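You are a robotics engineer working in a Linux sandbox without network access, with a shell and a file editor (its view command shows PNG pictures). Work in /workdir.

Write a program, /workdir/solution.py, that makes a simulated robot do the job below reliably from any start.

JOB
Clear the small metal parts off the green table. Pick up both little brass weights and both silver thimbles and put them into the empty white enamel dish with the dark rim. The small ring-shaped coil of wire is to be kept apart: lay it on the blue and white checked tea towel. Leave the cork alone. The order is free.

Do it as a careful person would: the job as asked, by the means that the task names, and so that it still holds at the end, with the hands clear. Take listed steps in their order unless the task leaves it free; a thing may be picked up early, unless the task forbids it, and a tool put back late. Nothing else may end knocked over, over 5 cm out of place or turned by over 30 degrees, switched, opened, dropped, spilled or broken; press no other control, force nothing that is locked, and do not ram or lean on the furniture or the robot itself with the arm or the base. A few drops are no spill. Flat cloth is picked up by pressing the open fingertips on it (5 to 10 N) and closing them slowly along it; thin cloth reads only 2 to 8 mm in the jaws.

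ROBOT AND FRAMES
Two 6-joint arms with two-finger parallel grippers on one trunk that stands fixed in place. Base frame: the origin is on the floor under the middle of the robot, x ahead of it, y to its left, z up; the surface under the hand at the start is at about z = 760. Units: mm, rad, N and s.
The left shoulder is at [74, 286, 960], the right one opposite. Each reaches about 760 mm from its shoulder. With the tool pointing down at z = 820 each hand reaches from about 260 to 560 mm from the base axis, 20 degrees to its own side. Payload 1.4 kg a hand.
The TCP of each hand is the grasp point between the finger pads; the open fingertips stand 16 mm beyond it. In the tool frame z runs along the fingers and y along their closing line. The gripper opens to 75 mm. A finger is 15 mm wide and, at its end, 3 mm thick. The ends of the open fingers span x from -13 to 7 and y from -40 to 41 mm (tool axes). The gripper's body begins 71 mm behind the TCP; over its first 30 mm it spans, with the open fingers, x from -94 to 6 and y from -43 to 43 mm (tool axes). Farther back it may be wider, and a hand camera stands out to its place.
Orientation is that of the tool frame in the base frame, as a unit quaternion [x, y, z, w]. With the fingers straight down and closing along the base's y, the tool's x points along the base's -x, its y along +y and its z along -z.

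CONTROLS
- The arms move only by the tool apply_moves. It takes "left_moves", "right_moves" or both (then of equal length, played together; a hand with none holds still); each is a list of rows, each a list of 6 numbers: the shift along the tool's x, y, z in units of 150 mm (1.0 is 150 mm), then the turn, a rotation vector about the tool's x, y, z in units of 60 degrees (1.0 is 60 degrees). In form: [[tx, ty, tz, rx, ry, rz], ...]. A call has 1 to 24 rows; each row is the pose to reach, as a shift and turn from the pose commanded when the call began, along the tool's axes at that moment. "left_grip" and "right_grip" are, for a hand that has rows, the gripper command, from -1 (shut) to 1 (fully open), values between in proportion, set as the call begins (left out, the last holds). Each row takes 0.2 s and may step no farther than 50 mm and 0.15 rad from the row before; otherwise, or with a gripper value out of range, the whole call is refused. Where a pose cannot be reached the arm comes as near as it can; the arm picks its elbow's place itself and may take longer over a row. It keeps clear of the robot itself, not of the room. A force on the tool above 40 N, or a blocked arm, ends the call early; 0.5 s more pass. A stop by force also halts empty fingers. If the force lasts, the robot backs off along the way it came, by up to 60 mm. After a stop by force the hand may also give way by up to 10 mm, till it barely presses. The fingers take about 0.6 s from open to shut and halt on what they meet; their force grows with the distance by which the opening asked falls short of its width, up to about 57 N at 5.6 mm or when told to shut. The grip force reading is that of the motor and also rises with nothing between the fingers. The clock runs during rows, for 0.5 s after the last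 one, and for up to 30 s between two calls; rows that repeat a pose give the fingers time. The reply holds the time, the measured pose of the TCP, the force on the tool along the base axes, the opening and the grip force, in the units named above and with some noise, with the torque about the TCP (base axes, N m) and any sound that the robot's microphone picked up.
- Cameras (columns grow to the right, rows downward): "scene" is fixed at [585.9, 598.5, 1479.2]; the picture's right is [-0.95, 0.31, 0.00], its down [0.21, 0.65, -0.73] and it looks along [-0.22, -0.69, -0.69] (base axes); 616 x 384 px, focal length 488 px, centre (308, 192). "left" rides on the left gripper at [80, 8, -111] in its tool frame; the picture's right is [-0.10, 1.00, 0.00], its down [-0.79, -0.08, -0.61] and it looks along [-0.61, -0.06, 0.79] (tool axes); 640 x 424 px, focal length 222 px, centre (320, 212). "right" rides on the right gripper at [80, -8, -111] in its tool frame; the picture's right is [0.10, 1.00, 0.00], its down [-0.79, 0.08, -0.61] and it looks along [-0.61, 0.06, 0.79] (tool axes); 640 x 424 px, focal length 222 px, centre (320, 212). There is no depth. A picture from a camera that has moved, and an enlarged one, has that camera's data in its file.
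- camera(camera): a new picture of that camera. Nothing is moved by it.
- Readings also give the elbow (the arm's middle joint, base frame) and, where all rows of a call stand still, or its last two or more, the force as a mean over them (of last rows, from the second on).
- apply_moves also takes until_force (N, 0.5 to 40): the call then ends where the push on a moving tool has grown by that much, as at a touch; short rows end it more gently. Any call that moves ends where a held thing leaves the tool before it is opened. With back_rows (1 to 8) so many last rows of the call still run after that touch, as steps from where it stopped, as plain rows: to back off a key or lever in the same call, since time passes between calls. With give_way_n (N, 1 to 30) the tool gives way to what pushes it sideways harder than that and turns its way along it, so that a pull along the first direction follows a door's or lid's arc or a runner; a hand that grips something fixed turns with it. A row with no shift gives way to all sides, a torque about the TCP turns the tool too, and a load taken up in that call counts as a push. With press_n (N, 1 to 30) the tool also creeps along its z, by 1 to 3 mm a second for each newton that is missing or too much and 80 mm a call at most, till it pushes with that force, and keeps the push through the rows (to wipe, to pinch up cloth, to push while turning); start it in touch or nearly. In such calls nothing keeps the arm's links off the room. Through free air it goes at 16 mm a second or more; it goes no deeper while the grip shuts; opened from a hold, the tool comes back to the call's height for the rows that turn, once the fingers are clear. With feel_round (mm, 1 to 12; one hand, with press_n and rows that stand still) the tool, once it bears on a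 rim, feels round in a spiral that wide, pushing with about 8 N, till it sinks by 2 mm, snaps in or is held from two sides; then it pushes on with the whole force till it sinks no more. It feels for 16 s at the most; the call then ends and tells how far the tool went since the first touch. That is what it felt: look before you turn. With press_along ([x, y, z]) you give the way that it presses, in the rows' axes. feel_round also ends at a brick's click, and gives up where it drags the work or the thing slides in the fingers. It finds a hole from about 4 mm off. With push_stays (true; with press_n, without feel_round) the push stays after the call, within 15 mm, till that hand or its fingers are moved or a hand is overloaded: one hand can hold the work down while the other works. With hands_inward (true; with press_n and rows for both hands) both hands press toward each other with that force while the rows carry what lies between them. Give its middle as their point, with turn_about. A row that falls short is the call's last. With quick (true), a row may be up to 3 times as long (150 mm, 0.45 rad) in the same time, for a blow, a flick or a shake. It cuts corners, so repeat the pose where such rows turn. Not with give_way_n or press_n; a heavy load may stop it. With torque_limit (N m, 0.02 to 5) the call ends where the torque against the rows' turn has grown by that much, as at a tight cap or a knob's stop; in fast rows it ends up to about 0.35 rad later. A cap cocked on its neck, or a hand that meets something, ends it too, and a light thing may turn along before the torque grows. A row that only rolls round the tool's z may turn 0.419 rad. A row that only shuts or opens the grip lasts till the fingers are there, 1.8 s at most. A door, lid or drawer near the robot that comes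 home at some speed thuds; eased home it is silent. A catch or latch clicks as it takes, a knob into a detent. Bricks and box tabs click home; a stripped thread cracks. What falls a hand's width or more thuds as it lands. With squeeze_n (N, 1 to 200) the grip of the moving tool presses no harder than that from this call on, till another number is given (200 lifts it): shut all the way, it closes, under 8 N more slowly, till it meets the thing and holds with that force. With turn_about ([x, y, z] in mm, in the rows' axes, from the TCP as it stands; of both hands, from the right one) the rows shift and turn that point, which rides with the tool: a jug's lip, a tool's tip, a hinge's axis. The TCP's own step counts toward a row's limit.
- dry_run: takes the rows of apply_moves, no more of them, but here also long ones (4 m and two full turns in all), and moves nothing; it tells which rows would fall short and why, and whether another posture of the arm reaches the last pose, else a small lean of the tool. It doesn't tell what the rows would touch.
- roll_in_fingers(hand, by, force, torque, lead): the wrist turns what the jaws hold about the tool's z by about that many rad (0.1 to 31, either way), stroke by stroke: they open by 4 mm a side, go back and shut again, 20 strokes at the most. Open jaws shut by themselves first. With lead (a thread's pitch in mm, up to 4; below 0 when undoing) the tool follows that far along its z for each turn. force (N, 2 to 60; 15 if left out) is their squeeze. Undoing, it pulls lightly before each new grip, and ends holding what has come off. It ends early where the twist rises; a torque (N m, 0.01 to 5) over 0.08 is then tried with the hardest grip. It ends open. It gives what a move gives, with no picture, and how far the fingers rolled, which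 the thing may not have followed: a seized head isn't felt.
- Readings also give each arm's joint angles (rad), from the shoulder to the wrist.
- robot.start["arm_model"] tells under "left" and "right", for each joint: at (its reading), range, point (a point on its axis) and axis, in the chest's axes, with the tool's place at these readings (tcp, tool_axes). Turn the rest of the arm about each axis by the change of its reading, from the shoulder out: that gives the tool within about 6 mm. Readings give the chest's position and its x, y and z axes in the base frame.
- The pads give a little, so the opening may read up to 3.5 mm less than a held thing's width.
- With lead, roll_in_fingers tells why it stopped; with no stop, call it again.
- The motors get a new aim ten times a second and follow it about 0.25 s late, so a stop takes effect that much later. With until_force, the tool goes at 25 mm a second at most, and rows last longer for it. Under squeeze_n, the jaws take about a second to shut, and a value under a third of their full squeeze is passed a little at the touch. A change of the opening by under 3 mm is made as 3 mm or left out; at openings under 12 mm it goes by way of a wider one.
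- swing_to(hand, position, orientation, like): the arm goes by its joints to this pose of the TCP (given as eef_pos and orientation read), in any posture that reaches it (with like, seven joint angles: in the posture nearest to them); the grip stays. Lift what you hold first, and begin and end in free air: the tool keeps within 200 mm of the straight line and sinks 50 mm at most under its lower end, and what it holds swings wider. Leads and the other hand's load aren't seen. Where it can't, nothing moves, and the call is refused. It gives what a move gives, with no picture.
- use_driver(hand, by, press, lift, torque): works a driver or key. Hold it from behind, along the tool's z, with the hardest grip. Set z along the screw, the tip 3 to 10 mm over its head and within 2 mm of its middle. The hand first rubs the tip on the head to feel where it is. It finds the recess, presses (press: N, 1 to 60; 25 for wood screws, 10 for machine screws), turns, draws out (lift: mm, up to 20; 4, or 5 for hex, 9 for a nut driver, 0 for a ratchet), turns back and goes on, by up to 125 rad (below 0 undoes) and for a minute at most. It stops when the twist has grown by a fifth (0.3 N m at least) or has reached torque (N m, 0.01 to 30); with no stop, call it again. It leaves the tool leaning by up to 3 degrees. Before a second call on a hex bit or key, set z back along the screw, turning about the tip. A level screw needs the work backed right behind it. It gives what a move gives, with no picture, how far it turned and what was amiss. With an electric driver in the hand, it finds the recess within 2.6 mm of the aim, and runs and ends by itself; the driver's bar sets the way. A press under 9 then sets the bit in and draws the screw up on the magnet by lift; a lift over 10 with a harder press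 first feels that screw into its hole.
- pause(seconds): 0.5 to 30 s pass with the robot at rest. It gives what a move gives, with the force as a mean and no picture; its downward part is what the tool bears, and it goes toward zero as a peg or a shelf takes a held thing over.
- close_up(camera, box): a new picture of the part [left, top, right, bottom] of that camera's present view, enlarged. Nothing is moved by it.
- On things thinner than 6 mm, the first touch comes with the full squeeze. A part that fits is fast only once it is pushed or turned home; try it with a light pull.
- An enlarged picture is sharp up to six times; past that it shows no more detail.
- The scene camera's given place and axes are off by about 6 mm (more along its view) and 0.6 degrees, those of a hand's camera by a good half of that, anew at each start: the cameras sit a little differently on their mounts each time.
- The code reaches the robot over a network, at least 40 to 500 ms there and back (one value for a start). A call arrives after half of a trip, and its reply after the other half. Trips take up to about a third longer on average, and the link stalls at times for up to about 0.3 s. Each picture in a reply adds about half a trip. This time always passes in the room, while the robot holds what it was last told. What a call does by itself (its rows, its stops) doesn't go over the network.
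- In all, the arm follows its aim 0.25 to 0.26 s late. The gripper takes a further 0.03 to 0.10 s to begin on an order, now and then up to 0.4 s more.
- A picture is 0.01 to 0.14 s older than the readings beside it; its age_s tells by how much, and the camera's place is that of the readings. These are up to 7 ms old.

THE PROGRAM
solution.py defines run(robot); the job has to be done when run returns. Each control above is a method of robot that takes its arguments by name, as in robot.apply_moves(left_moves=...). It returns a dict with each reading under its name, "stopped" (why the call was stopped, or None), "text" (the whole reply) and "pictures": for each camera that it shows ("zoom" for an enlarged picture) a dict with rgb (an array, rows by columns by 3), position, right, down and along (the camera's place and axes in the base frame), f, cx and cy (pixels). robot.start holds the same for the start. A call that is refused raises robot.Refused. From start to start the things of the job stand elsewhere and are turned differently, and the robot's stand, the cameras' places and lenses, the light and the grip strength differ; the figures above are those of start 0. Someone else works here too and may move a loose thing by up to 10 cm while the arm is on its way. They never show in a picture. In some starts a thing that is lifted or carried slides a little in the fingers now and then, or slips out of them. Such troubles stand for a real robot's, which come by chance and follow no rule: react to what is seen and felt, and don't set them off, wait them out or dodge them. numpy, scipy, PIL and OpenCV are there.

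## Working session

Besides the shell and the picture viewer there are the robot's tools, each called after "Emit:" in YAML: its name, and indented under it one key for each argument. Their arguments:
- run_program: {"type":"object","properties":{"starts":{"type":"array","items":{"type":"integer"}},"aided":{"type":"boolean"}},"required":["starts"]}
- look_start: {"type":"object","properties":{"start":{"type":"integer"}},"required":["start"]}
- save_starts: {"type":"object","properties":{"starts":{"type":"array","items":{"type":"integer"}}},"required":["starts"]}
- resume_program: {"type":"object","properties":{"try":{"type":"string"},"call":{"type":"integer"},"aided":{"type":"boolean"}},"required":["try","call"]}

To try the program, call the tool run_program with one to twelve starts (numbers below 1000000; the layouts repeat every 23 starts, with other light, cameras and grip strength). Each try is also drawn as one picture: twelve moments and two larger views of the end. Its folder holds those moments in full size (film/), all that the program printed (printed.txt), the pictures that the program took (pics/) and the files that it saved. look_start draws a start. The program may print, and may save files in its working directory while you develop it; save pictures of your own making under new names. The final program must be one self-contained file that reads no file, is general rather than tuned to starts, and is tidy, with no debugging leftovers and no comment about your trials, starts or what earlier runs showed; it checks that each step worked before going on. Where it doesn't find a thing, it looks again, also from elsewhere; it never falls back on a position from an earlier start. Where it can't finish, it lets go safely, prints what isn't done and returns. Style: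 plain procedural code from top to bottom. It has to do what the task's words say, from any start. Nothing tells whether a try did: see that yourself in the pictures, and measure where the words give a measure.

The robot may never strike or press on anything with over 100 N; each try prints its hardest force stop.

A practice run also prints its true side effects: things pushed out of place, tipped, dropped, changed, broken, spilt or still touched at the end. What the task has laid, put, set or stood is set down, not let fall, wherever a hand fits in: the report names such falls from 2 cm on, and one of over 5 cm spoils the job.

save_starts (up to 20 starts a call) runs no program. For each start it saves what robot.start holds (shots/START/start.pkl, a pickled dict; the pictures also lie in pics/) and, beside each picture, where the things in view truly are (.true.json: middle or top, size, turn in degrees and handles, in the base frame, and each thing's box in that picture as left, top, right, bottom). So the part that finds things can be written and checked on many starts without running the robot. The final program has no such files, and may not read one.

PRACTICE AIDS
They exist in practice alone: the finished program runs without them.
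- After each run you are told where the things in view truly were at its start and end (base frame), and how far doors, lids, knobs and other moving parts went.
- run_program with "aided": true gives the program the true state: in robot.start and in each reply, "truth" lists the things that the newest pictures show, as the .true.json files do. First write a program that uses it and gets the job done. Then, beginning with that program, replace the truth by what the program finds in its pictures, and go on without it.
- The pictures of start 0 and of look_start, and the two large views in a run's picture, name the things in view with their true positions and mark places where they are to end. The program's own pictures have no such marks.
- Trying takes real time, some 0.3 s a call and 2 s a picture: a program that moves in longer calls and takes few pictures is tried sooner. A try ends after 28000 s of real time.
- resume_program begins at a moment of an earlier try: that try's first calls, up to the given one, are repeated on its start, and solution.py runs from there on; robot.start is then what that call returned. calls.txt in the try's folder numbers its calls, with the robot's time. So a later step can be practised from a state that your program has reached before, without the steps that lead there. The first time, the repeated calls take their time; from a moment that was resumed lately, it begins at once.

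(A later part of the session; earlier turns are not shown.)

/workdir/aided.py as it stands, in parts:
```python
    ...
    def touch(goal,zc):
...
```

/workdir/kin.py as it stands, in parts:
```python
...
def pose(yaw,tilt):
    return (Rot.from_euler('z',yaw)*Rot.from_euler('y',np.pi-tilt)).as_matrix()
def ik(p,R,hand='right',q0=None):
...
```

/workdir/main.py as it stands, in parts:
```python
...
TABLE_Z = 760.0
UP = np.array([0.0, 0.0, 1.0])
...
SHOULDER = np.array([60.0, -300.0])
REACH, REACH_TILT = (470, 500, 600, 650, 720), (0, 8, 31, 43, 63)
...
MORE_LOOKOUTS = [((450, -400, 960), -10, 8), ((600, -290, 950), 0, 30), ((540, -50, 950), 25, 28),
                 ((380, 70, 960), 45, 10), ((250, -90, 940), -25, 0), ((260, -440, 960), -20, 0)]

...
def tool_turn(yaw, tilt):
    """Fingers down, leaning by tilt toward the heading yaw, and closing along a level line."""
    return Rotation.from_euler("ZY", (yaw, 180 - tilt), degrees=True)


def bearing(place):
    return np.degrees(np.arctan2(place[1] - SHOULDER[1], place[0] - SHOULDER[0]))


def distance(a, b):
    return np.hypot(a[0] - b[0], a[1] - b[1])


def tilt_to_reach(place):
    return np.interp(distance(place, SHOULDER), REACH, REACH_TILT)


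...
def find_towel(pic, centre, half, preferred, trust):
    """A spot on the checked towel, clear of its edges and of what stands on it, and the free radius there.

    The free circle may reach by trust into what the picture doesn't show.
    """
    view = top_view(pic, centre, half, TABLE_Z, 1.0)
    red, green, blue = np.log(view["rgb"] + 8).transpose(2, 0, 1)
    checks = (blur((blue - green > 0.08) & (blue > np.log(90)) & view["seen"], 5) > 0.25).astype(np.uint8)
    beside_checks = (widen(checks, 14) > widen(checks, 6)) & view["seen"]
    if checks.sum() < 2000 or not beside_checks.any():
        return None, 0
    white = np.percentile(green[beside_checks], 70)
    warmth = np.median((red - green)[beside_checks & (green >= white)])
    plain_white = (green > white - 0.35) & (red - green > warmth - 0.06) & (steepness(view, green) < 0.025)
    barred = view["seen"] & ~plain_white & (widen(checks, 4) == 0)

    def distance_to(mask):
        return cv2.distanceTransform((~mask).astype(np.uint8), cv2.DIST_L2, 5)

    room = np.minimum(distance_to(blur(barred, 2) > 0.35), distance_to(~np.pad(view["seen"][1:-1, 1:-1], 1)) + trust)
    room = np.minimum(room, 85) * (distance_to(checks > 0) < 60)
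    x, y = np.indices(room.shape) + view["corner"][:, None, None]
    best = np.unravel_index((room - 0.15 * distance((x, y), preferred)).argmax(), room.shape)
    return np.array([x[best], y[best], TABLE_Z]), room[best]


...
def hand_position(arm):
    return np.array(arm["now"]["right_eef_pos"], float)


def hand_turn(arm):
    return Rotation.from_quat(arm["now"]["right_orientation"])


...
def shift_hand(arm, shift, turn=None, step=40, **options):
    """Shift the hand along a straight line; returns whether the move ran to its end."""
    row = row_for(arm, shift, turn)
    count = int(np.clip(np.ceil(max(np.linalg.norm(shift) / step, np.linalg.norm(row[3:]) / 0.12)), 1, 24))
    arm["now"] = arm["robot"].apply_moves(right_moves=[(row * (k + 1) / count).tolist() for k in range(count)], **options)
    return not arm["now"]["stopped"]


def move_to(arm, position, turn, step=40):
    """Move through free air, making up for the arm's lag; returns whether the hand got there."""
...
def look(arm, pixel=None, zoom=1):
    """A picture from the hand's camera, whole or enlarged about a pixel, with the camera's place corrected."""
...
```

```bash
cd /workdir && sed -n 420,900p main.py; cat devtail.py; cat lk.py
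```

```text
        if not shift_hand(arm, position - hand_position(arm), turn, step):
            return False
        if np.linalg.norm(position - hand_position(arm)) < 6:
            break
    return np.linalg.norm(position - hand_position(arm)) < 20


def rise_to(arm, z):
    for _ in range(3):
        if hand_position(arm)[2] < z - 4:
            shift_hand(arm, (z - hand_position(arm)[2]) * UP, step=15)


def set_opening(arm, opening):
    """Open or shut the fingers where they are; returns the opening that they come to."""
    grip = float(np.clip(2 * opening / FULL_OPENING - 1, -1, 1))
    arm["now"] = arm["robot"].apply_moves(right_moves=[[0.0] * 6] * 4, right_grip=grip, squeeze_n=SQUEEZE)
    arm["holding"] = opening == 0 and arm["now"]["right_opening"] > 2
    return arm["now"]["right_opening"]


def still_holding(arm):
    if arm["now"]["stopped"]:
        arm["now"] = arm["robot"].pause(seconds=1)
    arm["holding"] = arm["holding"] and arm["now"]["right_opening"] > 2
    return arm["holding"]


def touch_down(arm, goal):
    """Sink toward goal in short steps until the hand stalls on something; returns its height over goal."""
    start_z, asked, behind = hand_position(arm)[2], 0, 0
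    for _ in range(30):
        before = hand_position(arm)
        height = before[2] - goal[2]
        step = np.clip(height / 4, 4, 10) if behind < 3 else 3
        aside = (goal - before)[:2].clip(-8, 8) * (height > 7 and behind < 3)
        if height < -14 or not shift_hand(arm, np.r_[aside, -step]):
            break
        sunk, asked = before[2] - hand_position(arm)[2], asked + step
        # Until the joints' friction is taken up, a hand that doesn't follow is no sign of a touch.
        if start_z - before[2] > 3 or asked > 25:
            behind = max(0, step - sunk) + behind * (sunk < step / 2)
        if behind > 5.5 and sunk < 1.3:
            shift_hand(arm, (behind - 1.5) * UP)
            break
    return hand_position(arm)[2] - goal[2]


def can_reach(arm, position, turn):
    rows = [row_for(arm, position + lift * UP - hand_position(arm), turn).tolist() for lift in (CARRY_HEIGHT, -10)]
    return "would fall short" not in arm["robot"].dry_run(right_moves=rows)["text"]


def look(arm, pixel=None, zoom=1):
    """A picture from the hand's camera, whole or enlarged about a pixel, with the camera's place corrected."""
    if zoom == 1:
        pic = dict(arm["robot"].camera(camera="right")["pictures"]["right"])
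    else:
        size = np.array(arm["lens"]["rgb"].shape[1::-1])
        corner = np.clip(pixel - size / zoom / 2, 0, size - size / zoom)
        box = np.r_[corner, corner + size / zoom].astype(int).tolist()
        pic = dict(arm["robot"].close_up(camera="right", box=box)["pictures"]["zoom"])
    pic["position"] = np.array(pic["position"], float) + hand_turn(arm).apply(arm["camera shift"])
    pic["hand"] = (hand_position(arm), hand_turn(arm), arm["now"]["right_opening"], arm["holding"])
    return pic


def look_at(arm, place, zoom):
    start = arm["robot"].start
    in_tool = hand_turn(arm).inv().apply(place + 10 * UP - hand_position(arm))
    as_at_start = start["right_eef_pos"] + Rotation.from_quat(start["right_orientation"]).apply(in_tool)
    return look(arm, project(arm["lens"], as_at_start), zoom)


def calibrate_camera(arm):
    if not arm["camera shift"].any():
        fingertips = hand_position(arm) + hand_turn(arm).apply((0, 0, 4)) - 10 * UP
        shift = camera_shift(look_at(arm, fingertips, 3))
        if shift is not None:
            arm["camera shift"] = shift


def park_left_arm(robot):
    for position, yaw, tilt in PARKING:
        try:
            robot.swing_to(hand="left", position=list(position), orientation=tool_turn(yaw, tilt).as_quat().tolist())
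            return
        except robot.Refused:
            continue


# ---------------------------------------------------------------- choosing a pose

def obstacles(things, dish):
    """What the hand must keep clear of, as upright rings: (place, radius, half the wall's width, height)."""
    rings = [] if dish is None else [(dish, RIM_RADIUS - 2, 7, RIM_HEIGHT)]
    for thing in things:
        pieces = SHAPES[thing["kind"]]
        radius, top = max(end[0] for end in pieces[0]), pieces[-1][1][1] + 2
        if thing["kind"] == "coil":
            rings.append((thing["foot"], radius - 2, 4, top))
        else:
            rings.append((thing["foot"], 0, radius if thing["axis"][2] else top / 2, top))
    return rings


def clearance(position, turn, opening, rings):
    """The least gap between the hand and the rings, or between its camera and the table."""
    faces = np.stack([finger_sections(opening, side) for side in (-1, 1)], axis=1)
    faces = np.linspace(faces[:, :, :2], faces[:, :, 2:], 4, axis=1)
    fingers = position + turn.apply(np.linspace(faces[:-1], faces[1:], 4).reshape(-1, 3))
    camera = position + turn.apply(CAMERA_BOX) - 10 * UP
    points = np.vstack([fingers, camera]).T
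    gaps = [np.maximum(np.abs(distance(points, place) - radius) - width, points[2] - TABLE_Z - height).min()
            for place, radius, width, height in rings]
    return min(gaps + [camera[:, 2].min() - TABLE_Z])


def turns_at(foot, swerves, tilts):
    """Ways to hold the tool at foot, as (swerve from the arm's own heading, tilt, turn)."""
    for swerve in swerves:
        least = np.degrees(np.arctan2(np.tan(np.radians(tilt_to_reach(foot))), np.cos(np.radians(swerve))))
        for tilt in sorted({max(least, tilt) for tilt in tilts}):
            if tilt <= REACH_TILT[-1]:
                yield swerve, tilt, tool_turn(bearing(foot) + swerve, tilt)


def best_reachable(arm, options):
    """Of options (merit, foot, turn), the foot and turn of the best one that the arm can take; or None."""
    for _, foot, turn in sorted(options, key=lambda option: -option[0])[:20]:
        if can_reach(arm, grasp_position(foot, turn), turn):
            return foot, turn
    return None


def open_width(thing):
    return FULL_OPENING if thing["kind"] == "coil" else 44


def plan_pick(arm, job, thing, others):
    """The turn for a pick: fingers clear of the neighbours, and closing across a thing that lies on its side."""
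    foot, rings = thing["foot"], obstacles(others, job["dish"])
    liked = max(12, tilt_to_reach(job["towel"])) if thing["kind"] == "coil" else 12
    options = [(min(clearance(grasp_position(foot, turn), turn, open_width(thing), rings), 16) - 0.05 * abs(swerve)
                - 0.15 * abs(tilt - liked) - 10 * abs(turn.apply((0, 1, 0)) @ thing["axis"]), foot, turn)
               for swerve, tilt, turn in turns_at(foot, range(-90, 91, 15), (0, 12, liked))]
    plan = best_reachable(arm, options)
    return None if plan is None else plan[1]


def plan_dish_place(arm, job, others):
    """A free place on the dish's floor and the turn to set a part down there; or None."""
    dish, options = job["dish"], []
    inside = [dict(part, foot=dish + part["offset"]) for part in job["placed"]]
    rings = obstacles(inside + others, dish)
    for rank, slot in enumerate(SLOTS):
        foot = dish + Rotation.from_euler("z", bearing(dish), degrees=True).apply((*slot, DISH_FLOOR))
        free = min([distance(foot, part["foot"]) - 20 for part in inside], default=np.inf)
        for swerve, _, turn in turns_at(foot, range(-40, 41, 20), (12,)):
            room = clearance(grasp_position(foot, turn), turn, arm["now"]["right_opening"] + 12, rings)
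            options.append((min(free, room, 6) - 0.6 * rank - 0.06 * abs(swerve), foot, turn))
    return best_reachable(arm, options)


# ---------------------------------------------------------------- the steps of the job

def same_sort(a, b):
    return a["kind"] == b["kind"] or (a["kind"] in DISH_PARTS and b["kind"] in DISH_PARTS)


def in_dish(job, thing):
    return job["dish"] is not None and distance(thing["foot"], job["dish"]) < RIM_RADIUS - 8


def find_again(arm, job, thing, zoom, half):
    """Look for a thing from close by; returns it as now seen, or None, and the other things around."""
    seen = find_things(look_at(arm, thing["foot"], zoom), thing["foot"], half)
    seen = [other for other in seen if not in_dish(job, other)]
    likely = [other for other in seen if same_sort(thing, other) and other["score"] > 0.47 + distance(thing["foot"], other["foot"]) / 700]
    found = min(likely, key=lambda other: distance(thing["foot"], other["foot"]) - 100 * other["score"], default=None)
    return found, [other for other in seen if other is not found and other["score"] > 0.55]


def update_dish(arm, job):
    """Look for the dish near its last place; returns how far it has shifted, or None if it doesn't show."""
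    dish, score = find_dish(look(arm))
    if not score or distance(dish, job["dish"]) > 180:
        return None
    shifted, job["dish"] = dish - job["dish"], dish
    return shifted


def straddle(arm, thing, turn):
    """Stand the open fingers on the table on both sides of the thing; returns whether it is well between them."""
    for tries_left in (3, 2, 1, 0):
        goal = grasp_position(thing["foot"], turn)
        height = touch_down(arm, goal)
        on_table = height < 13
        pic = look_at(arm, thing["foot"], 3 if thing["kind"] == "coil" else 4)
        if on_table:
            pic["position"] = pic["position"] - height * UP
            pic["hand"] = (pic["hand"][0] - height * UP, *pic["hand"][1:])
        thing = match_outline(part_view(pic, thing["foot"], 50), thing["kind"], thing["foot"], thing["axis"], 18)
        if thing["score"] < 0.38:
            return False
        miss = (grasp_position(thing["foot"], turn) - hand_position(arm))[:2]
        closing = turn.apply((0, 1, 0))[:2]
        along, across = abs(miss @ (closing[1], -closing[0])), abs(miss @ closing)
        if on_table and along < (4 if tries_left > 1 else 6) and across < (5 if tries_left > 1 else 7):
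            return True
        rise_to(arm, goal[2] + max(height, 0) + 28)
    return False


def pick_up(arm, job, thing, others):
    """Close in on a thing by sight and lift it; returns where it stood, or None if the hand stays empty."""
    for _ in range(3):
        turn = plan_pick(arm, job, thing, others)
        if turn is None:
            return None
        set_opening(arm, open_width(thing))
        move_to(arm, grasp_position(thing["foot"], turn) + 100 * UP, turn)
        if job["dish"] is not None and distance(thing["foot"], job["dish"]) < 220:
            update_dish(arm, job)
        found, others = find_again(arm, job, thing, 2, 130)
        if found is None:
            job["empty places"].append(thing["foot"])
            return None
        thing, turn = found, plan_pick(arm, job, found, others)
        if turn is None or not move_to(arm, grasp_position(thing["foot"], turn) + 52 * UP, turn, step=25):
            continue
        found, _ = find_again(arm, job, thing, 3, 55)
        if found is None or distance(found["foot"], thing["foot"]) > 25:
            continue
        thing = found
        if straddle(arm, thing, turn):
            narrowest, widest = (44, 60) if thing["kind"] == "coil" else (8, 29)
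            if narrowest < set_opening(arm, 0) < widest:
                rise_to(arm, grasp_position(thing["foot"], turn)[2] + CARRY_HEIGHT)
                if still_holding(arm):
                    return thing
            set_opening(arm, open_width(thing))
        rise_to(arm, TABLE_Z + 100)
    return None


def carry_over(arm, foot, turn):
    """Bring the held thing to the carrying height over foot; returns whether it got there."""
    above = grasp_position(foot, turn)
    above[2] += TABLE_Z - foot[2] + CARRY_HEIGHT
    rise_to(arm, above[2])
    arrived = still_holding(arm) and move_to(arm, above, turn, step=25)
    return still_holding(arm) and arrived


def let_go(arm):
    set_opening(arm, arm["now"]["right_opening"] + 13)
    rise_to(arm, TABLE_Z + 110)


def put_in_dish(arm, job, part, others):
    """Set the held part down on the dish's floor and see that it is there."""
    for tries_left in range(6, -1, -1):
        plan = plan_dish_place(arm, job, others)
        if plan is None or not still_holding(arm):
            return
        foot, turn = plan
        if not carry_over(arm, foot, turn):
            continue
        shifted = update_dish(arm, job)
        if shifted is None:
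            move_to(arm, hand_position(arm) + 50 * UP - turn.apply((0, 0, 80)), turn)
            update_dish(arm, job)
        if shifted is None or np.linalg.norm(shifted) > 15:
            continue
        foot = foot + shifted
        height = touch_down(arm, grasp_position(foot, turn))
        job["placed"].append(dict(part, axis=UP, offset=foot - job["dish"]))
        if still_holding(arm) and height < (14 if tries_left > 2 else 25):
            let_go(arm)
            update_dish(arm, job)
            foot = job["dish"] + job["placed"][-1]["offset"]
            seen = identify(dish_view(look_at(arm, foot, 3), job["dish"]), foot, 14, DISH_PARTS)
            job["parts done"] += seen["score"] > 0.35
            return


def lay_on_towel(arm, job, coil):
    """Lay the held coil on a free stretch of the towel and see that it lies there."""
    held_tilt = np.degrees(np.arccos(-hand_turn(arm).apply(UP)[2]))
    for _ in range(5):
        spot = job["towel"]
        turn = tool_turn(bearing(spot), max(tilt_to_reach(spot), held_tilt))
        if not carry_over(arm, spot, turn):
            if arm["holding"]:
                continue
            return
        better, room = find_towel(look(arm), spot, 200, spot, 85)
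        if room < 55:
            move_to(arm, hand_position(arm) + 100 * UP, turn)
            better, room = find_towel(look(arm), spot, 250, SHOULDER, 30)
            job["towel"] = better if room > 55 else spot
            continue
        job["towel"] = better
        if distance(better, spot) < 20 and touch_down(arm, grasp_position(better, turn)) < 20 and still_holding(arm):
            let_go(arm)
            seen = match_outline(part_view(look_at(arm, better, 2), better, 70), coil["kind"], better, UP, 30)
            job["coil done"] = seen["score"] > 0.4 and distance(seen["foot"], better) < room - 30
            return


def put_back(arm, thing):
    """Set a thing that could not be delivered down where it was taken."""
    plan = best_reachable(arm, [(tilt, thing["foot"], turn) for _, tilt, turn in turns_at(thing["foot"], (0,), (0, 12))])
    if plan is not None:
        carry_over(arm, *plan)
    touch_down(arm, np.r_[hand_position(arm)[:2], TABLE_Z + FINGER[0][0]])
    let_go(arm)


def survey(arm, job, lookouts):
    """Look over the table from these poses; notes the dish and the towel, and returns the things seen."""
    things, dishes, spots = [], [], []
    set_opening(arm, FULL_OPENING)
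    for position, yaw, tilt in lookouts:
        move_to(arm, np.array(position, float), tool_turn(yaw, tilt))
        calibrate_camera(arm)
        whole = look(arm)
        dishes.append(find_dish(whole))
        spots.append(find_towel(whole, hand_position(arm) + (130, 130, 0), 350, SHOULDER, 20))
        for pixel in ((180, 106), (460, 106)):
            tile = look(arm, np.array(pixel), 2)
            ray = rays_through(whole, pixel)[0]
            things += find_things(tile, tile["position"] + ray * (TABLE_Z - tile["position"][2]) / ray[2], 240)
    dish, score = max(dishes, key=lambda found: found[1])
    if score:
        job["dish"] = dish
    spot, room = max(spots, key=lambda found: found[1])
    if room > 55 and not job["coil done"]:
        job["towel"] = spot
    return distinct([thing for thing in things if not in_dish(job, thing)], 25)


def count_in_dish(arm, job):
    """Look into the dish from above and note what lies in it."""
    toward = (job["dish"][:2] - SHOULDER) / distance(job["dish"], SHOULDER)
    lookout = np.r_[job["dish"][:2] - 30 * toward, TABLE_Z + 170]
    move_to(arm, lookout, tool_turn(bearing(lookout), tilt_to_reach(lookout)))
    if update_dish(arm, job) is not None:
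        parts = find_in_dish(look_at(arm, job["dish"], 3), job["dish"])
        if len(parts) >= job["parts done"]:
            job["parts done"] = len(parts)
            job["placed"] = [dict(part, offset=part["foot"] - job["dish"]) for part in parts]


def left_to_do(job, things):
    """Which of the things seen to fetch: the farthest first, as they lie under the hand at the dish, and the coil last."""
    def sure(thing):
        return thing["score"] > 0.68

    things = [thing for thing in things if sure(thing) or all(distance(thing["foot"], place) > 40 for place in job["empty places"])]
    parts = [thing for thing in things if thing["kind"] in DISH_PARTS and job["dish"] is not None]
    parts = [part for rank, part in enumerate(parts) if sure(part) or rank < PARTS_WANTED - job["parts done"]]
    coils = [thing for thing in things if thing["kind"] == "coil" and job["towel"] is not None]
    if job["coil done"]:
        coils = [coil for coil in coils if sure(coil) and distance(coil["foot"], job["towel"]) > 80]
    return sorted(parts, key=lambda part: -distance(part["foot"], SHOULDER)) + coils[:1]


def unfinished(job):
    missing = PARTS_WANTED - job["parts done"]
    return ([f"{missing} of the weights and thimbles not seen in the dish"] * (missing > 0)
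            + ["the coil not seen on the towel"] * (not job["coil done"]))


def clear_table(arm, job):
    for _ in range(ROUNDS):
        things = survey(arm, job, LOOKOUTS)
        if job["dish"] is not None and job["placed"]:
            count_in_dish(arm, job)
        if unfinished(job) and not left_to_do(job, things):
            things = survey(arm, job, MORE_LOOKOUTS)
        waiting = left_to_do(job, things)
        if not waiting:
            return
        while waiting:
            thing = pick_up(arm, job, waiting.pop(0), waiting)
            if thing is not None:
                waiting = [other for other in waiting if not (same_sort(other, thing) and distance(other["foot"], thing["foot"]) < 20)]
                if thing["kind"] == "coil":
                    job["coil done"] = False
                    lay_on_towel(arm, job, thing)
                else:
                    put_in_dish(arm, job, thing, waiting)
                if still_holding(arm):
                    put_back(arm, thing)
            rise_to(arm, TABLE_Z + 100)


def run(robot):
    arm = {"robot": robot, "now": robot.start, "lens": robot.start["pictures"]["right"],
           "camera shift": np.zeros(3), "holding": False}
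    job = {"dish": None, "towel": None, "placed": [], "parts done": 0, "coil done": False, "empty places": []}
    park_left_arm(robot)
    try:
        clear_table(arm, job)
    except robot.Refused as refusal:
        print("The robot refused a move:", refusal)
        if arm["holding"]:
            touch_down(arm, np.r_[hand_position(arm)[:2], TABLE_Z + FINGER[0][0]])
            let_go(arm)
    rise_to(arm, TABLE_Z + 170)
    for gap in unfinished(job):
        print("Not done:", gap)


# ======== development recorder ========
import pickle as _pk, traceback as _tb, time as _tm
_run=run
def _f(x):
    if isinstance(x,Rotation):
        z=x.apply(UP); y=x.apply((0,1,0)); return f"Y{np.degrees(np.arctan2(-y[0],y[1])):.0f}T{np.degrees(np.arccos(np.clip(-z[2],-1,1))):.0f}"
    if isinstance(x,dict):
        if 'kind' in x: return f"<{x['kind']} {_f(x['foot'][:2])} {x['score']:.2f}{'' if x['axis'][2]==1 else ' ax'+str(x['axis'].round(1))}>"
        return ''
    if isinstance(x,np.ndarray): return '('+','.join(f'{v:.0f}' for v in x.ravel()[:4])+')'
    if isinstance(x,(list,tuple)): return '['+' '.join(_f(v) for v in x)+']'
    if isinstance(x,(float,np.floating)): return f'{x:.2f}'
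    return str(x)
def run(robot):
    out=open('notes.txt','w'); log=[]; S={'n':0,'stack':[],'now':robot.start,'rep':None}
    def say(*a): print(' '*len(S['stack'])+f"#{S['n']}",*a,file=out,flush=True)
    class P:
        Refused=robot.Refused; start=robot.start
        def __getattr__(s,name):
            def call(**k):
                r=getattr(robot,name)(**k); S['n']+=1; S['rep']=r
                if 'right_eef_pos' in r:
                    if S['stack'] and 'touch_down' in S['stack']: S.setdefault('td',[]).append(np.round(np.array(r['right_eef_pos'])-S['now']['right_eef_pos'],1)[2])
                    S['now']=r
                if r.get('stopped') or (name!='dry_run' and 'out of reach' in r['text']): say('STOP',name,r['stopped'],r['text'][:220].replace('\n',' '))
                if name=='dry_run' and 'fall short' in r['text']: say('dry',r['text'][:100].replace('\n',' '))
                return r
            return call
    def wrap(name,quiet=False):
        fn=globals()[name]
        def w(*a,**k):
            if name in('pick_up','put_in_dish','lay_on_towel','survey','count_in_dish','put_back'): say('>>',name,' '.join(_f(x) for x in a if not isinstance(x,list)))
            S['stack'].append(name); S['td']=[]
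            try: r=fn(*a,**k)
            finally: S['stack'].pop()
            if name=='look':
                p=dict(r); p['rgb']=cv2.imencode('.png',p['rgb'])[1]; p['hand']=(p['hand'][0],p['hand'][1].as_quat(),*p['hand'][2:]); p.update(n=S['n'],stack=list(S['stack']),truth=S['rep'].get('truth')); log.append(p)
            elif name=='match_outline':
                if S['stack'][-1] in('straddle','lay_on_towel'): say(name,_f(r),'hand',_f(np.array(S['now']['right_eef_pos'])))
            elif name=='identify':
                if S['stack'][-1]=='put_in_dish': say(name,_f(r))
            elif name=='touch_down': say(name,_f(a[1]),'->',_f(r),'off',(np.array(S['now']['right_eef_pos'])-a[1])[:2].round(1),' '.join(f'{-v:.1f}' for v in S['td']))
            elif name=='move_to':
                if not r: say('move_to FAILED',_f(a[1]),_f(a[2]),_f(np.array(S['now']['right_eef_pos'])))
            elif name=='set_opening':
                if a[1]==0: say('grip',r)
            elif not quiet: say(name,'->',_f(r))
            return r
        globals()[name]=w
    for n in 'look match_outline identify touch_down move_to set_opening camera_shift find_again update_dish find_towel find_in_dish plan_pick plan_dish_place straddle pick_up survey left_to_do'.split(): wrap(n)
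    for n in 'put_in_dish lay_on_towel count_in_dish put_back find_things'.split(): wrap(n,True)
    try: _run(P())
    except Exception: say(_tb.format_exc()); print(_tb.format_exc()[-600:])
    say('END clock',S['now']['clock'],'cpu',round(_tm.process_time()))
    _pk.dump(log,open('looks.pkl','wb'))
from main import *; from mont import mont; import pickle,glob,re,time
from ds import draw,crop,aim,NM
def looks(d):
    L=pickle.load(open(d+'/looks.pkl','rb'))
    for p in L:
        p['rgb']=cv2.imdecode(p['rgb'],1); h=p['hand']; p['hand']=(h[0],Rotation.from_quat(h[1]),*h[2:])
    return L
def bgr(p): return p['rgb'][...,::-1].copy()
def mark(p,pts,im,col=(0,0,255)):
    for u in project(p,np.atleast_2d(pts)): cv2.circle(im,np.rint(u).astype(int).tolist(),3,col,-1)
    return im
```

```bash
cd /workdir && ls runs && cat runs/009_start0/notes.txt | cut -c1-260 && cat kin.py
```

```text
003_start0
004_start18
004_start22
004_start4
005_start18
005_start22
005_start4
006_start0
006_start9
007_start12
007_start17
007_start20
007_start3
007_start31
007_start33
007_start39
007_start5
008_start22
008_start4
009_start0
#1 >> survey  
 #4 camera_shift -> (4,-0,-0)
 #5 find_towel -> [(73,-300,760) 0.00]
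 #10 find_towel -> [(80,-258,760) 0.00]
 #14 find_towel -> [(429,101,760) 81.32]
#16 survey -> [<large weight (375,-157) 0.91> <small weight (387,-207) 0.85> <coil (430,-61) 0.85> <thimble (408,-264) 0.75> <thimble (586,-241) 0.68> <thimble (622,124) 0.51 ax[-0. -1.  0.]> <thimble (340,98) 0.48 ax[ 1.  -0.3  0. ]> <thimble (653,123) 0.47 a
#16 left_to_do -> [<thimble (586,-241) 0.68> <thimble (408,-264) 0.75> <large weight (375,-157) 0.91> <small weight (387,-207) 0.85> <coil (430,-61) 0.85>]
#16 left_to_do -> [<thimble (586,-241) 0.68> <thimble (408,-264) 0.75> <large weight (375,-157) 0.91> <small weight (387,-207) 0.85> <coil (430,-61) 0.85>]
#16 >> pick_up   <thimble (586,-241) 0.68>
 #17 plan_pick -> Y66T28
 #20 update_dish -> (1,-2,0)
 #21 find_again -> [<thimble (586,-249) 0.79> []]
 #22 plan_pick -> Y66T28
 #24 find_again -> [<thimble (587,-249) 0.82> []]
  #36 touch_down (585,-253,777) -> 0.58 off [-0.6 -0.2] 12.8 6.5 4.4 7.2 6.5 5.7 5.2 5.5 2.3 0.3 0.1 -0.7
  #37 match_outline <thimble (586,-254) 0.53> hand (585,-253,778)
 #37 straddle -> True
 #38 grip 16.2
#40 pick_up -> <thimble (587,-249) 0.82>
#40 >> put_in_dish   <thimble (587,-249) 0.82>
 #41 plan_dish_place -> [(627,-155,764) Y14T28]
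 #44 update_dish -> (-1,2,0)
 #56 touch_down (623,-154,781) -> 0.98 off [-1.  -0.7] 17.2 7.3 5.8 3.6 11.7 1.1 3.5 2.3 8.1 0.3 0.1 -0.3
 #60 update_dish -> (0,2,0)
 #61 identify <thimble (626,-150) 0.75>
#61 >> pick_up   <thimble (408,-264) 0.75>
 #62 plan_pick -> Y6T12
 #65 find_again -> [<thimble (409,-267) 0.75> [<small weight (395,-214) 0.78> <large weight (384,-161) 0.75>]]
 #66 plan_pick -> Y5T12
 #69 find_again -> [<thimble (407,-267) 0.70> [<small weight (394,-215) 0.56>]]
  #81 touch_down (405,-267,777) -> -0.51 off [0.5 0.2] 8.1 10.4 8.4 6.1 4.9 4.1 4.6 3.1 2.2 0.3 0.2 -0.5
  #82 match_outline <thimble (404,-269) 0.50> hand (406,-267,777)
 #82 straddle -> True
 #83 grip 16.5
#85 pick_up -> <thimble (407,-267) 0.70>
#85 >> put_in_dish   <thimble (407,-267) 0.70>
 #86 plan_dish_place -> [(616,-114,764) Y18T28]
 #89 update_dish -> (1,0,0)
 #100 touch_down (613,-115,781) -> 1.28 off [3.6 2.3] 5.2 13.8 4.6 3.8 9.6 3.8 7.2 3.5 1.9 0.9 -0.5
 #103 update_dish -> (-0,0,0)
 #104 identify <thimble (622,-110) 0.68>
#104 >> pick_up   <large weight (375,-157) 0.91>
 #105 plan_pick -> Y9T12
 #108 find_again -> [<large weight (381,-159) 0.94> [<small weight (391,-210) 0.89> <coil (423,-65) 0.77>]]
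 #109 plan_pick -> Y9T12
 #112 find_again -> [<large weight (381,-161) 0.96> []]
  #123 touch_down (379,-162,777) -> -0.01 off [1.  0.1] 7.7 10.1 8.0 6.4 4.5 4.0 4.0 3.3 2.1 0.3 -0.4
  #124 match_outline <large weight (380,-162) 0.84> hand (380,-162,777)
 #124 straddle -> True
 #125 grip 18.8
#127 pick_up -> <large weight (381,-161) 0.96>
#127 >> put_in_dish   <large weight (381,-161) 0.96>
 #128 plan_dish_place -> [(600,-158,764) Y15T21]
 #131 update_dish -> (1,-4,0)
 #143 touch_down (598,-163,781) -> 1.05 off [1.7 0.5] 8.3 8.3 11.8 4.5 8.7 2.3 4.0 2.4 4.7 0.3 -0.0 -0.4
 #146 update_dish -> (-1,2,0)
 #147 identify <large weight (603,-160) 0.87>
#147 >> pick_up   <small weight (387,-207) 0.85>
 #148 plan_pick -> Y16T12
 #151 find_again -> [<small weight (393,-211) 0.84> []]
 #152 plan_pick -> Y15T12
 #154 find_again -> [<small weight (392,-214) 0.93> []]
  #166 touch_down (390,-214,777) -> -0.41 off [ 0.1 -0.2] 10.1 9.8 8.8 6.9 4.3 4.7 4.3 3.0 4.3 0.2 0.1 -0.2
  #167 match_outline <small weight (392,-215) 0.83> hand (390,-214,777)
 #167 straddle -> True
 #168 grip 13.4
#170 pick_up -> <small weight (392,-214) 0.93>
#170 >> put_in_dish   <small weight (392,-214) 0.93>
 #171 plan_dish_place -> [(589,-123,764) Y18T21]
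 #174 update_dish -> (-1,1,0)
 #186 touch_down (585,-123,781) -> 0.65 off [0.9 0.3] 8.6 7.3 10.1 8.9 5.9 1.9 4.8 2.8 2.9 1.6 0.3 -0.6
 #190 update_dish -> (1,1,0)
 #191 identify <small weight (591,-120) 0.84>
#191 >> pick_up   <coil (430,-61) 0.85>
 #192 plan_pick -> Y33T18
 #196 update_dish -> (3,-1,0)
 #197 find_again -> [<coil (426,-60) 0.82> []]
 #198 plan_pick -> Y33T18
 #201 find_again -> [<coil (425,-61) 0.76> []]
  #212 touch_down (422,-62,777) -> 1.41 off [0.6 0.4] 7.6 10.8 7.9 6.0 5.0 3.9 3.6 3.8 0.1 0.3 -0.4
  #213 match_outline <coil (422,-65) 0.68> hand (423,-62,779)
  #226 touch_down (419,-66,777) -> 1.11 off [0.2 0.3] 0.1 5.3 2.1 3.4 5.4 3.2 4.7 3.4 1.8 0.2 -0.3
  #227 match_outline <coil (423,-67) 0.68> hand (420,-66,778)
 #227 straddle -> True
 #228 grip 52.6
#230 pick_up -> <coil (425,-61) 0.76>
#230 >> lay_on_towel   <coil (425,-61) 0.76>
 #233 find_towel -> [(415,103,760) 85.00]
 #240 touch_down (414,101,777) -> 20.81 off [2.1 1.8] 21.7 9.6 3.7 1.7 12.7 -3.4 -4.6
 #245 find_towel -> [(416,103,760) 85.00]
 #258 touch_down (415,101,777) -> 4.97 off [0.4 0.7] 2.6 10.8 6.9 2.7 9.4 1.5 3.0 4.7 3.9 2.8 2.5 -0.1 -0.1
 #262 match_outline <coil (420,115) 0.75> hand (417,101,880)
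#262 >> survey  
 #265 find_towel -> [(72,-300,760) 0.00]
 #269 find_towel -> [(78,-263,760) 0.00]
 #273 find_towel -> [(382,68,760) 43.77]
#275 survey -> [<coil (426,113) 0.62> <thimble (653,125) 0.51 ax[-0. -1.  0.]> <thimble (622,123) 0.48 ax[0. 1. 0.]>]
#275 >> count_in_dish  
  #276 STOP apply_moves None clock: 329.3 left_eef_pos: [199.8, 480.2, 999.6] left_orientation: [-0.438, 0.899, 0.0, -0.001] left_ft_force: [-0.9, 0.8, -1.5] left_moment: [0.02, -0.01, 0.03] left_opening: 75.0 left_finger_force: 0.0 left_joint angle
  #277 STOP apply_moves None clock: 330.3 left_eef_pos: [199.8, 480.2, 999.6] left_orientation: [-0.438, 0.899, 0.0, -0.001] left_ft_force: [-0.2, -0.6, 0.8] left_moment: [0.01, 0.01, 0.01] left_opening: 75.0 left_finger_force: 0.0 left_joint angles
  #278 STOP apply_moves None clock: 331.2 left_eef_pos: [199.8, 480.2, 999.6] left_orientation: [-0.438, 0.899, 0.0, -0.001] left_ft_force: [0.4, -0.2, 0.2] left_moment: [0.03, 0.01, 0.02] left_opening: 75.0 left_finger_force: 0.2 left_joint angles:
 #278 move_to FAILED (579,-144,930) Y17T18 (556,-156,942)
 #279 update_dish -> (1,3,0)
 #280 find_in_dish -> [<large weight (601,-155) 0.87> <small weight (590,-118) 0.80> <thimble (621,-106) 0.57> <thimble (625,-145) 0.50>]
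#280 left_to_do -> []
#280 END clock 331.2 cpu 55
import numpy as np,pickle
from scipy.spatial.transform import Rotation as Rot
from scipy.optimize import least_squares
s=pickle.load(open('/workdir/shots/0/start.pkl','rb'))
def fk(q,hand='right',s=s):
    m=s['arm_model'][hand]
    R=np.eye(3);t=np.zeros(3)
    for i in range(7):
        a=np.array(m['axis'][i],float)
        if not a.any(): continue
        a/=np.linalg.norm(a)
        Ri=Rot.from_rotvec(a*(q[i]-m['at'][i])).as_matrix(); p=np.array(m['point'][i])
        t=t+R@(p-Ri@p); R=R@Ri
    C=np.array(s['chest axes']).T
    return C@(R@np.array(m['tcp'])+t)+s['chest position'], C@R@np.array(m['tool_axes']).T
def pose(yaw,tilt):
    return (Rot.from_euler('z',yaw)*Rot.from_euler('y',np.pi-tilt)).as_matrix()
def ik(p,R,hand='right',q0=None):
    m=s['arm_model'][hand]; idx=[0,1,3,4,5,6]
    rg=np.array(m['range'])[idx]
    def f(x):
        q=np.zeros(7);q[idx]=x
        a,B=fk(q,hand)
        return np.r_[a-p,200*Rot.from_matrix(B.T@R).as_rotvec()]
    r=least_squares(f,np.array(m['at'] if q0 is None else q0)[idx],bounds=(rg[:,0],rg[:,1]))
    return r.x,np.linalg.norm(r.fun)
if __name__=='__main__':
    for i in range(1,8):
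        t=pickle.load(open(f'shots/{i}/start.pkl','rb'))
        print(fk(t['right_joint angles'])[0]-t['right_eef_pos'])
    print(pose(0,0.3))
    for r in [200,250,300,400,450,500,550,600,650]:
        for tilt in [0,10,20,30,40]:
            q,e=ik(np.array([60+r,-300,776.]),pose(0,np.radians(tilt)))
            print(r,tilt,np.round(q,2),round(e,1))
```

```bash
cd /workdir && cat > t7.py <<'E'
from kin import *
import main as M
print('min tilt by r (cols) and z (rows)')
rs=[180,220,260,300,400,450,500,550,600,650,700]
print('    ',rs)
for z in (776,830,880,930,970,1000):
    row=[]
    for r in rs:
        ok=[t for t in range(0,70,3) if ik(np.array([60+r*np.cos(.3),-300+r*np.sin(.3),z]),pose(.3,np.radians(t)))[1]<2]
        row.append(f'{ok[0]}-{ok[-1]}' if ok else '-')
    print(z,row)
for p,y,t in M.LOOKOUTS+M.MORE_LOOKOUTS:
    print(p,y,t,round(ik(np.array(p,float),pose(np.radians(y),np.radians(t)))[1],1), round(M.distance(p,M.SHOULDER)),round(M.bearing(p)))
E
python t7.py
```

```text
min tilt by r (cols) and z (rows)
     [180, 220, 260, 300, 400, 450, 500, 550, 600, 650, 700]
776 ['0-30', '0-39', '0-48', '0-60', '0-69', '0-69', '3-69', '15-69', '27-69', '39-69', '54-69']
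830 ['0-42', '0-45', '0-54', '0-63', '0-69', '0-69', '6-69', '18-69', '30-69', '42-69', '54-69']
880 ['0-57', '0-57', '0-63', '0-69', '0-69', '0-69', '9-69', '21-69', '33-69', '42-69', '57-69']
930 ['0-63', '0-69', '0-69', '0-69', '0-69', '3-69', '15-69', '24-69', '36-69', '48-69', '60-69']
970 ['0-69', '0-69', '0-69', '0-69', '0-69', '9-69', '18-69', '30-69', '39-69', '51-69', '63-69']
1000 ['0-69', '0-69', '0-69', '0-69', '6-69', '12-69', '21-69', '33-69', '42-69', '54-69', '66-69']
(290, -270, 1000) 0 0 0.0 232 7
(300, -40, 1000) 15 0 0.0 354 47
(500, -180, 970) 12 16 0.0 456 15
(450, -400, 960) -10 8 0.0 403 -14
(600, -290, 950) 0 30 0.0 540 1
(540, -50, 950) 25 28 0.0 541 28
(380, 70, 960) 45 10 10.3 489 49
(250, -90, 940) -25 0 0.0 283 48
(260, -440, 960) -20 0 0.0 244 -35
```

```bash
cd /workdir && cat main.py > solution.py && cat >> solution.py <<'E'

def run(robot):
    arm = {"robot": robot, "now": robot.pause(seconds=0.5)}
    print(hand_position(arm), hand_turn(arm).as_euler('ZYX',degrees=True).round(1))
    for sh in ((-40,0,0),(-40,0,0),(200,0,0),(-40,0,0),(-40,0,0)):
        shift_hand(arm, np.array(sh,float))
        print(sh, hand_position(arm), hand_turn(arm).as_euler('ZYX',degrees=True).round(1), [l for l in arm['now']['text'].split('\n') if 'reach' in l])
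E
tail -3 runs/009_start0/calls.txt | cut -c1-300
```

```text
278 331.2 s apply_moves
279 331.5 s camera
280 331.9 s close_up
```

Emit:
resume_program:
  try: "009_start0"
  call: 278
  aided: true

```text
start 0: the program ran to its end; ended at 338 s after 6 calls; force stops 0; side effects: none; picture: runs/010_start0/film.png
truly, at the start (base frame, mm): coil of wire middle [429.0, -62.0, 765.0], turned 122.0 degrees; tea towel middle [499.0, 209.0, 761.0], its own corners [[375.0, 445.0, 761.0], [326.0, 25.0, 761.0], [617.0, -18.0, 767.0], [668.0, 399.0, 761.0]], 100% lying open; thimble middle [409.0, -267.0, 770.0], turned -179.0 degrees; nut dish middle [610.0, -140.0, 781.0], turned 93.0 degrees; thimble middle [588.0, -246.0, 770.0], turned -88.0 degrees; fifty gram weight middle [382.0, -162.0, 773.0], turned -3.0 degrees; twenty gram weight middle [394.0, -214.0, 770.0], turned -139.0 degrees; coffee cup middle [575.0, -459.0, 790.0], turned -120.0 degrees; saucer middle [580.0, -450.0, 769.0], turned -103.0 degrees; coffee pot middle [728.0, -350.0, 810.0], turned -10.0 degrees
truly, at the end (base frame, mm): coil of wire middle [420.0, 109.0, 765.0], turned 137.0 degrees; tea towel middle [498.0, 210.0, 761.0], its own corners [[375.0, 445.0, 761.0], [322.0, 30.0, 761.0], [613.0, -19.0, 761.0], [668.0, 399.0, 761.0]], 100% lying open; thimble middle [623.0, -111.0, 774.0], turned -165.0 degrees; nut dish middle [611.0, -137.0, 781.0], turned 93.0 degrees; thimble middle [626.0, -151.0, 774.0], turned -141.0 degrees; fifty gram weight middle [603.0, -160.0, 777.0], turned 7.0 degrees; twenty gram weight middle [592.0, -123.0, 774.0], turned -134.0 degrees; coffee pot middle [728.0, -350.0, 810.0], turned -10.0 degrees; cork middle [780.0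, -100.0, 777.0], turned -90.0 degrees; coffee cup middle [575.0, -459.0, 790.0], turned -120.0 degrees; saucer middle [580.0, -450.0, 769.0], turned -103.0 degrees; coffee pot middle [858.0, -220.0, 816.0], turned 10.0 degrees
[ 556.3 -156.1  942. ] [-164.9   17.8 -179.7]
(-40, 0, 0) [ 517.1 -154.8  934.4] [-164.4   16.8 -179.9] []
(-40, 0, 0) [ 476.3 -153.1  935. ] [-164.3   16.8  179.9] []
(200, 0, 0) [ 554.1 -152.4  942.5] [-164.7   17.9 -179.8] ["right hand out of reach, approached as far as the arm can: row 3 (row 3: the arm can't take that pose from this posture; short by 40.0 mm and 0.0 rad)"]
(-40, 0, 0) [ 517.2 -155.7  935. ] [-164.5   16.9 -179.9] []
(-40, 0, 0) [ 476.6 -154.   935.4] [-164.3   16.8  179.9] []
```

```bash
cd /workdir && python - <<'E'
s=open('main.py').read()
def rep(a,b):
    global s
    assert s.count(a)==1,(s.count(a),a)
    s=s.replace(a,b)
rep('''def tilt_to_reach(place):
    return np.interp(distance(place, SHOULDER), REACH, REACH_TILT)
''','''def tilt_to_reach(place):
    return np.interp(distance(place, SHOULDER) + 0.25 * (place[2] - TABLE_Z), REACH, REACH_TILT)
''')
rep("((380, 70, 960), 45, 10)","((380, 70, 960), 45, 20)")
rep('''    room = np.minimum(room, 85) * (distance_to(checks > 0) < 60)
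    x, y = np.indices(room.shape) + view["corner"][:, None, None]
    best = np.unravel_index((room - 0.15 * distance((x, y), preferred)).argmax(), room.shape)
    return np.array([x[best], y[best], TABLE_Z]), room[best]
''','''    free = (room > 55) & (distance_to(checks > 0) < 60)
    if not free.any():
        return None, 0
    spots, room = np.argwhere(free) + view["corner"], np.minimum(room[free], 85)
    best = (room - 0.15 * distance(spots.T, preferred)).argmax()
    return np.r_[spots[best], TABLE_Z], room[best]
''')
rep('''    """A spot on the checked towel, clear of its edges and of what stands on it, and the free radius there.

    The free circle may reach by trust into what the picture doesn't show.
''','''    """A spot on the checked towel, clear of its edges and of what stands on it, and the free radius there.

    The free circle may reach by trust into what the picture doesn't show. Its radius is 0 if there is no spot.
''')
rep('''        if room < 55:
            move_to(arm, hand_position(arm) + 100 * UP, turn)
            better, room = find_towel(look(arm), spot, 250, SHOULDER, 30)
            job["towel"] = better if room > 55 else spot
''','''        if not room:
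            move_to(arm, hand_position(arm) + 100 * UP, turn)
            better, room = find_towel(look(arm), spot, 250, SHOULDER, 30)
            job["towel"] = better if room else spot
''')
rep('''    if room > 55 and not job["coil done"]:''','''    if room and not job["coil done"]:''')
rep('''    start_z, asked, behind = hand_position(arm)[2], 0, 0
    for _ in range(30):
        before = hand_position(arm)
        height = before[2] - goal[2]
        step = np.clip(height / 4, 4, 10) if behind < 3 else 3
        aside = (goal - before)[:2].clip(-8, 8) * (height > 7 and behind < 3)
        if height < -14 or not shift_hand(arm, np.r_[aside, -step]):
            break
        sunk, asked = before[2] - hand_position(arm)[2], asked + step
        # Until the joints' friction is taken up, a hand that doesn't follow is no sign of a touch.
        if start_z - before[2] > 3 or asked > 25:
            behind = max(0, step - sunk) + behind * (sunk < step / 2)
        if behind > 5.5 and sunk < 1.3:
''','''    start_z, asked, behind, stalls = hand_position(arm)[2], 0, 0, 0
    for _ in range(30):
        before = hand_position(arm)
        height, miss = before[2] - goal[2], (goal - before)[:2]
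        step = np.clip(height / 4, 4, 10) if behind < 3 else 3
        steering = height > 7 and behind < 3 and np.linalg.norm(miss) > 1.5
        if height < -14 or not shift_hand(arm, np.r_[0.7 * miss.clip(-10, 10) * steering, -step]):
            break
        sunk, asked = before[2] - hand_position(arm)[2], asked + step
        # Until the joints' friction is taken up, a hand that doesn't follow is no sign of a touch.
        if start_z - before[2] > 3 or asked > 25:
            behind = np.clip(step - sunk, 0, step) + behind * (sunk < step / 2)
        stalls = stalls + 1 if sunk < 1.3 and not steering else 0
        if behind > 5.5 and stalls > 1:
''')
rep('''    toward = (job["dish"][:2] - SHOULDER) / distance(job["dish"], SHOULDER)
    lookout = np.r_[job["dish"][:2] - 30 * toward, TABLE_Z + 170]
    move_to(arm, lookout, tool_turn(bearing(lookout), tilt_to_reach(lookout)))
''','''    for tilt in range(0, REACH_TILT[-1], 3):
        turn = tool_turn(bearing(job["dish"]), tilt)
        lookout = job["dish"] - turn.apply((25, 0, 170))
        if tilt >= tilt_to_reach(lookout):
            break
    move_to(arm, lookout, turn)
''')
open('main.py','w').write(s)
d=open('devtail.py').read()
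d=d.replace("""r['text'][:220].replace('\\n',' '))""","""[l[:160] for l in r['text'].split('\\n') if 'reach' in l or 'stop' in l or 'sound' in l])""")
open('devtail.py','w').write(d)
E
cat main.py devtail.py > solution.py; python -c "import solution"
```

```text
(no output)
```

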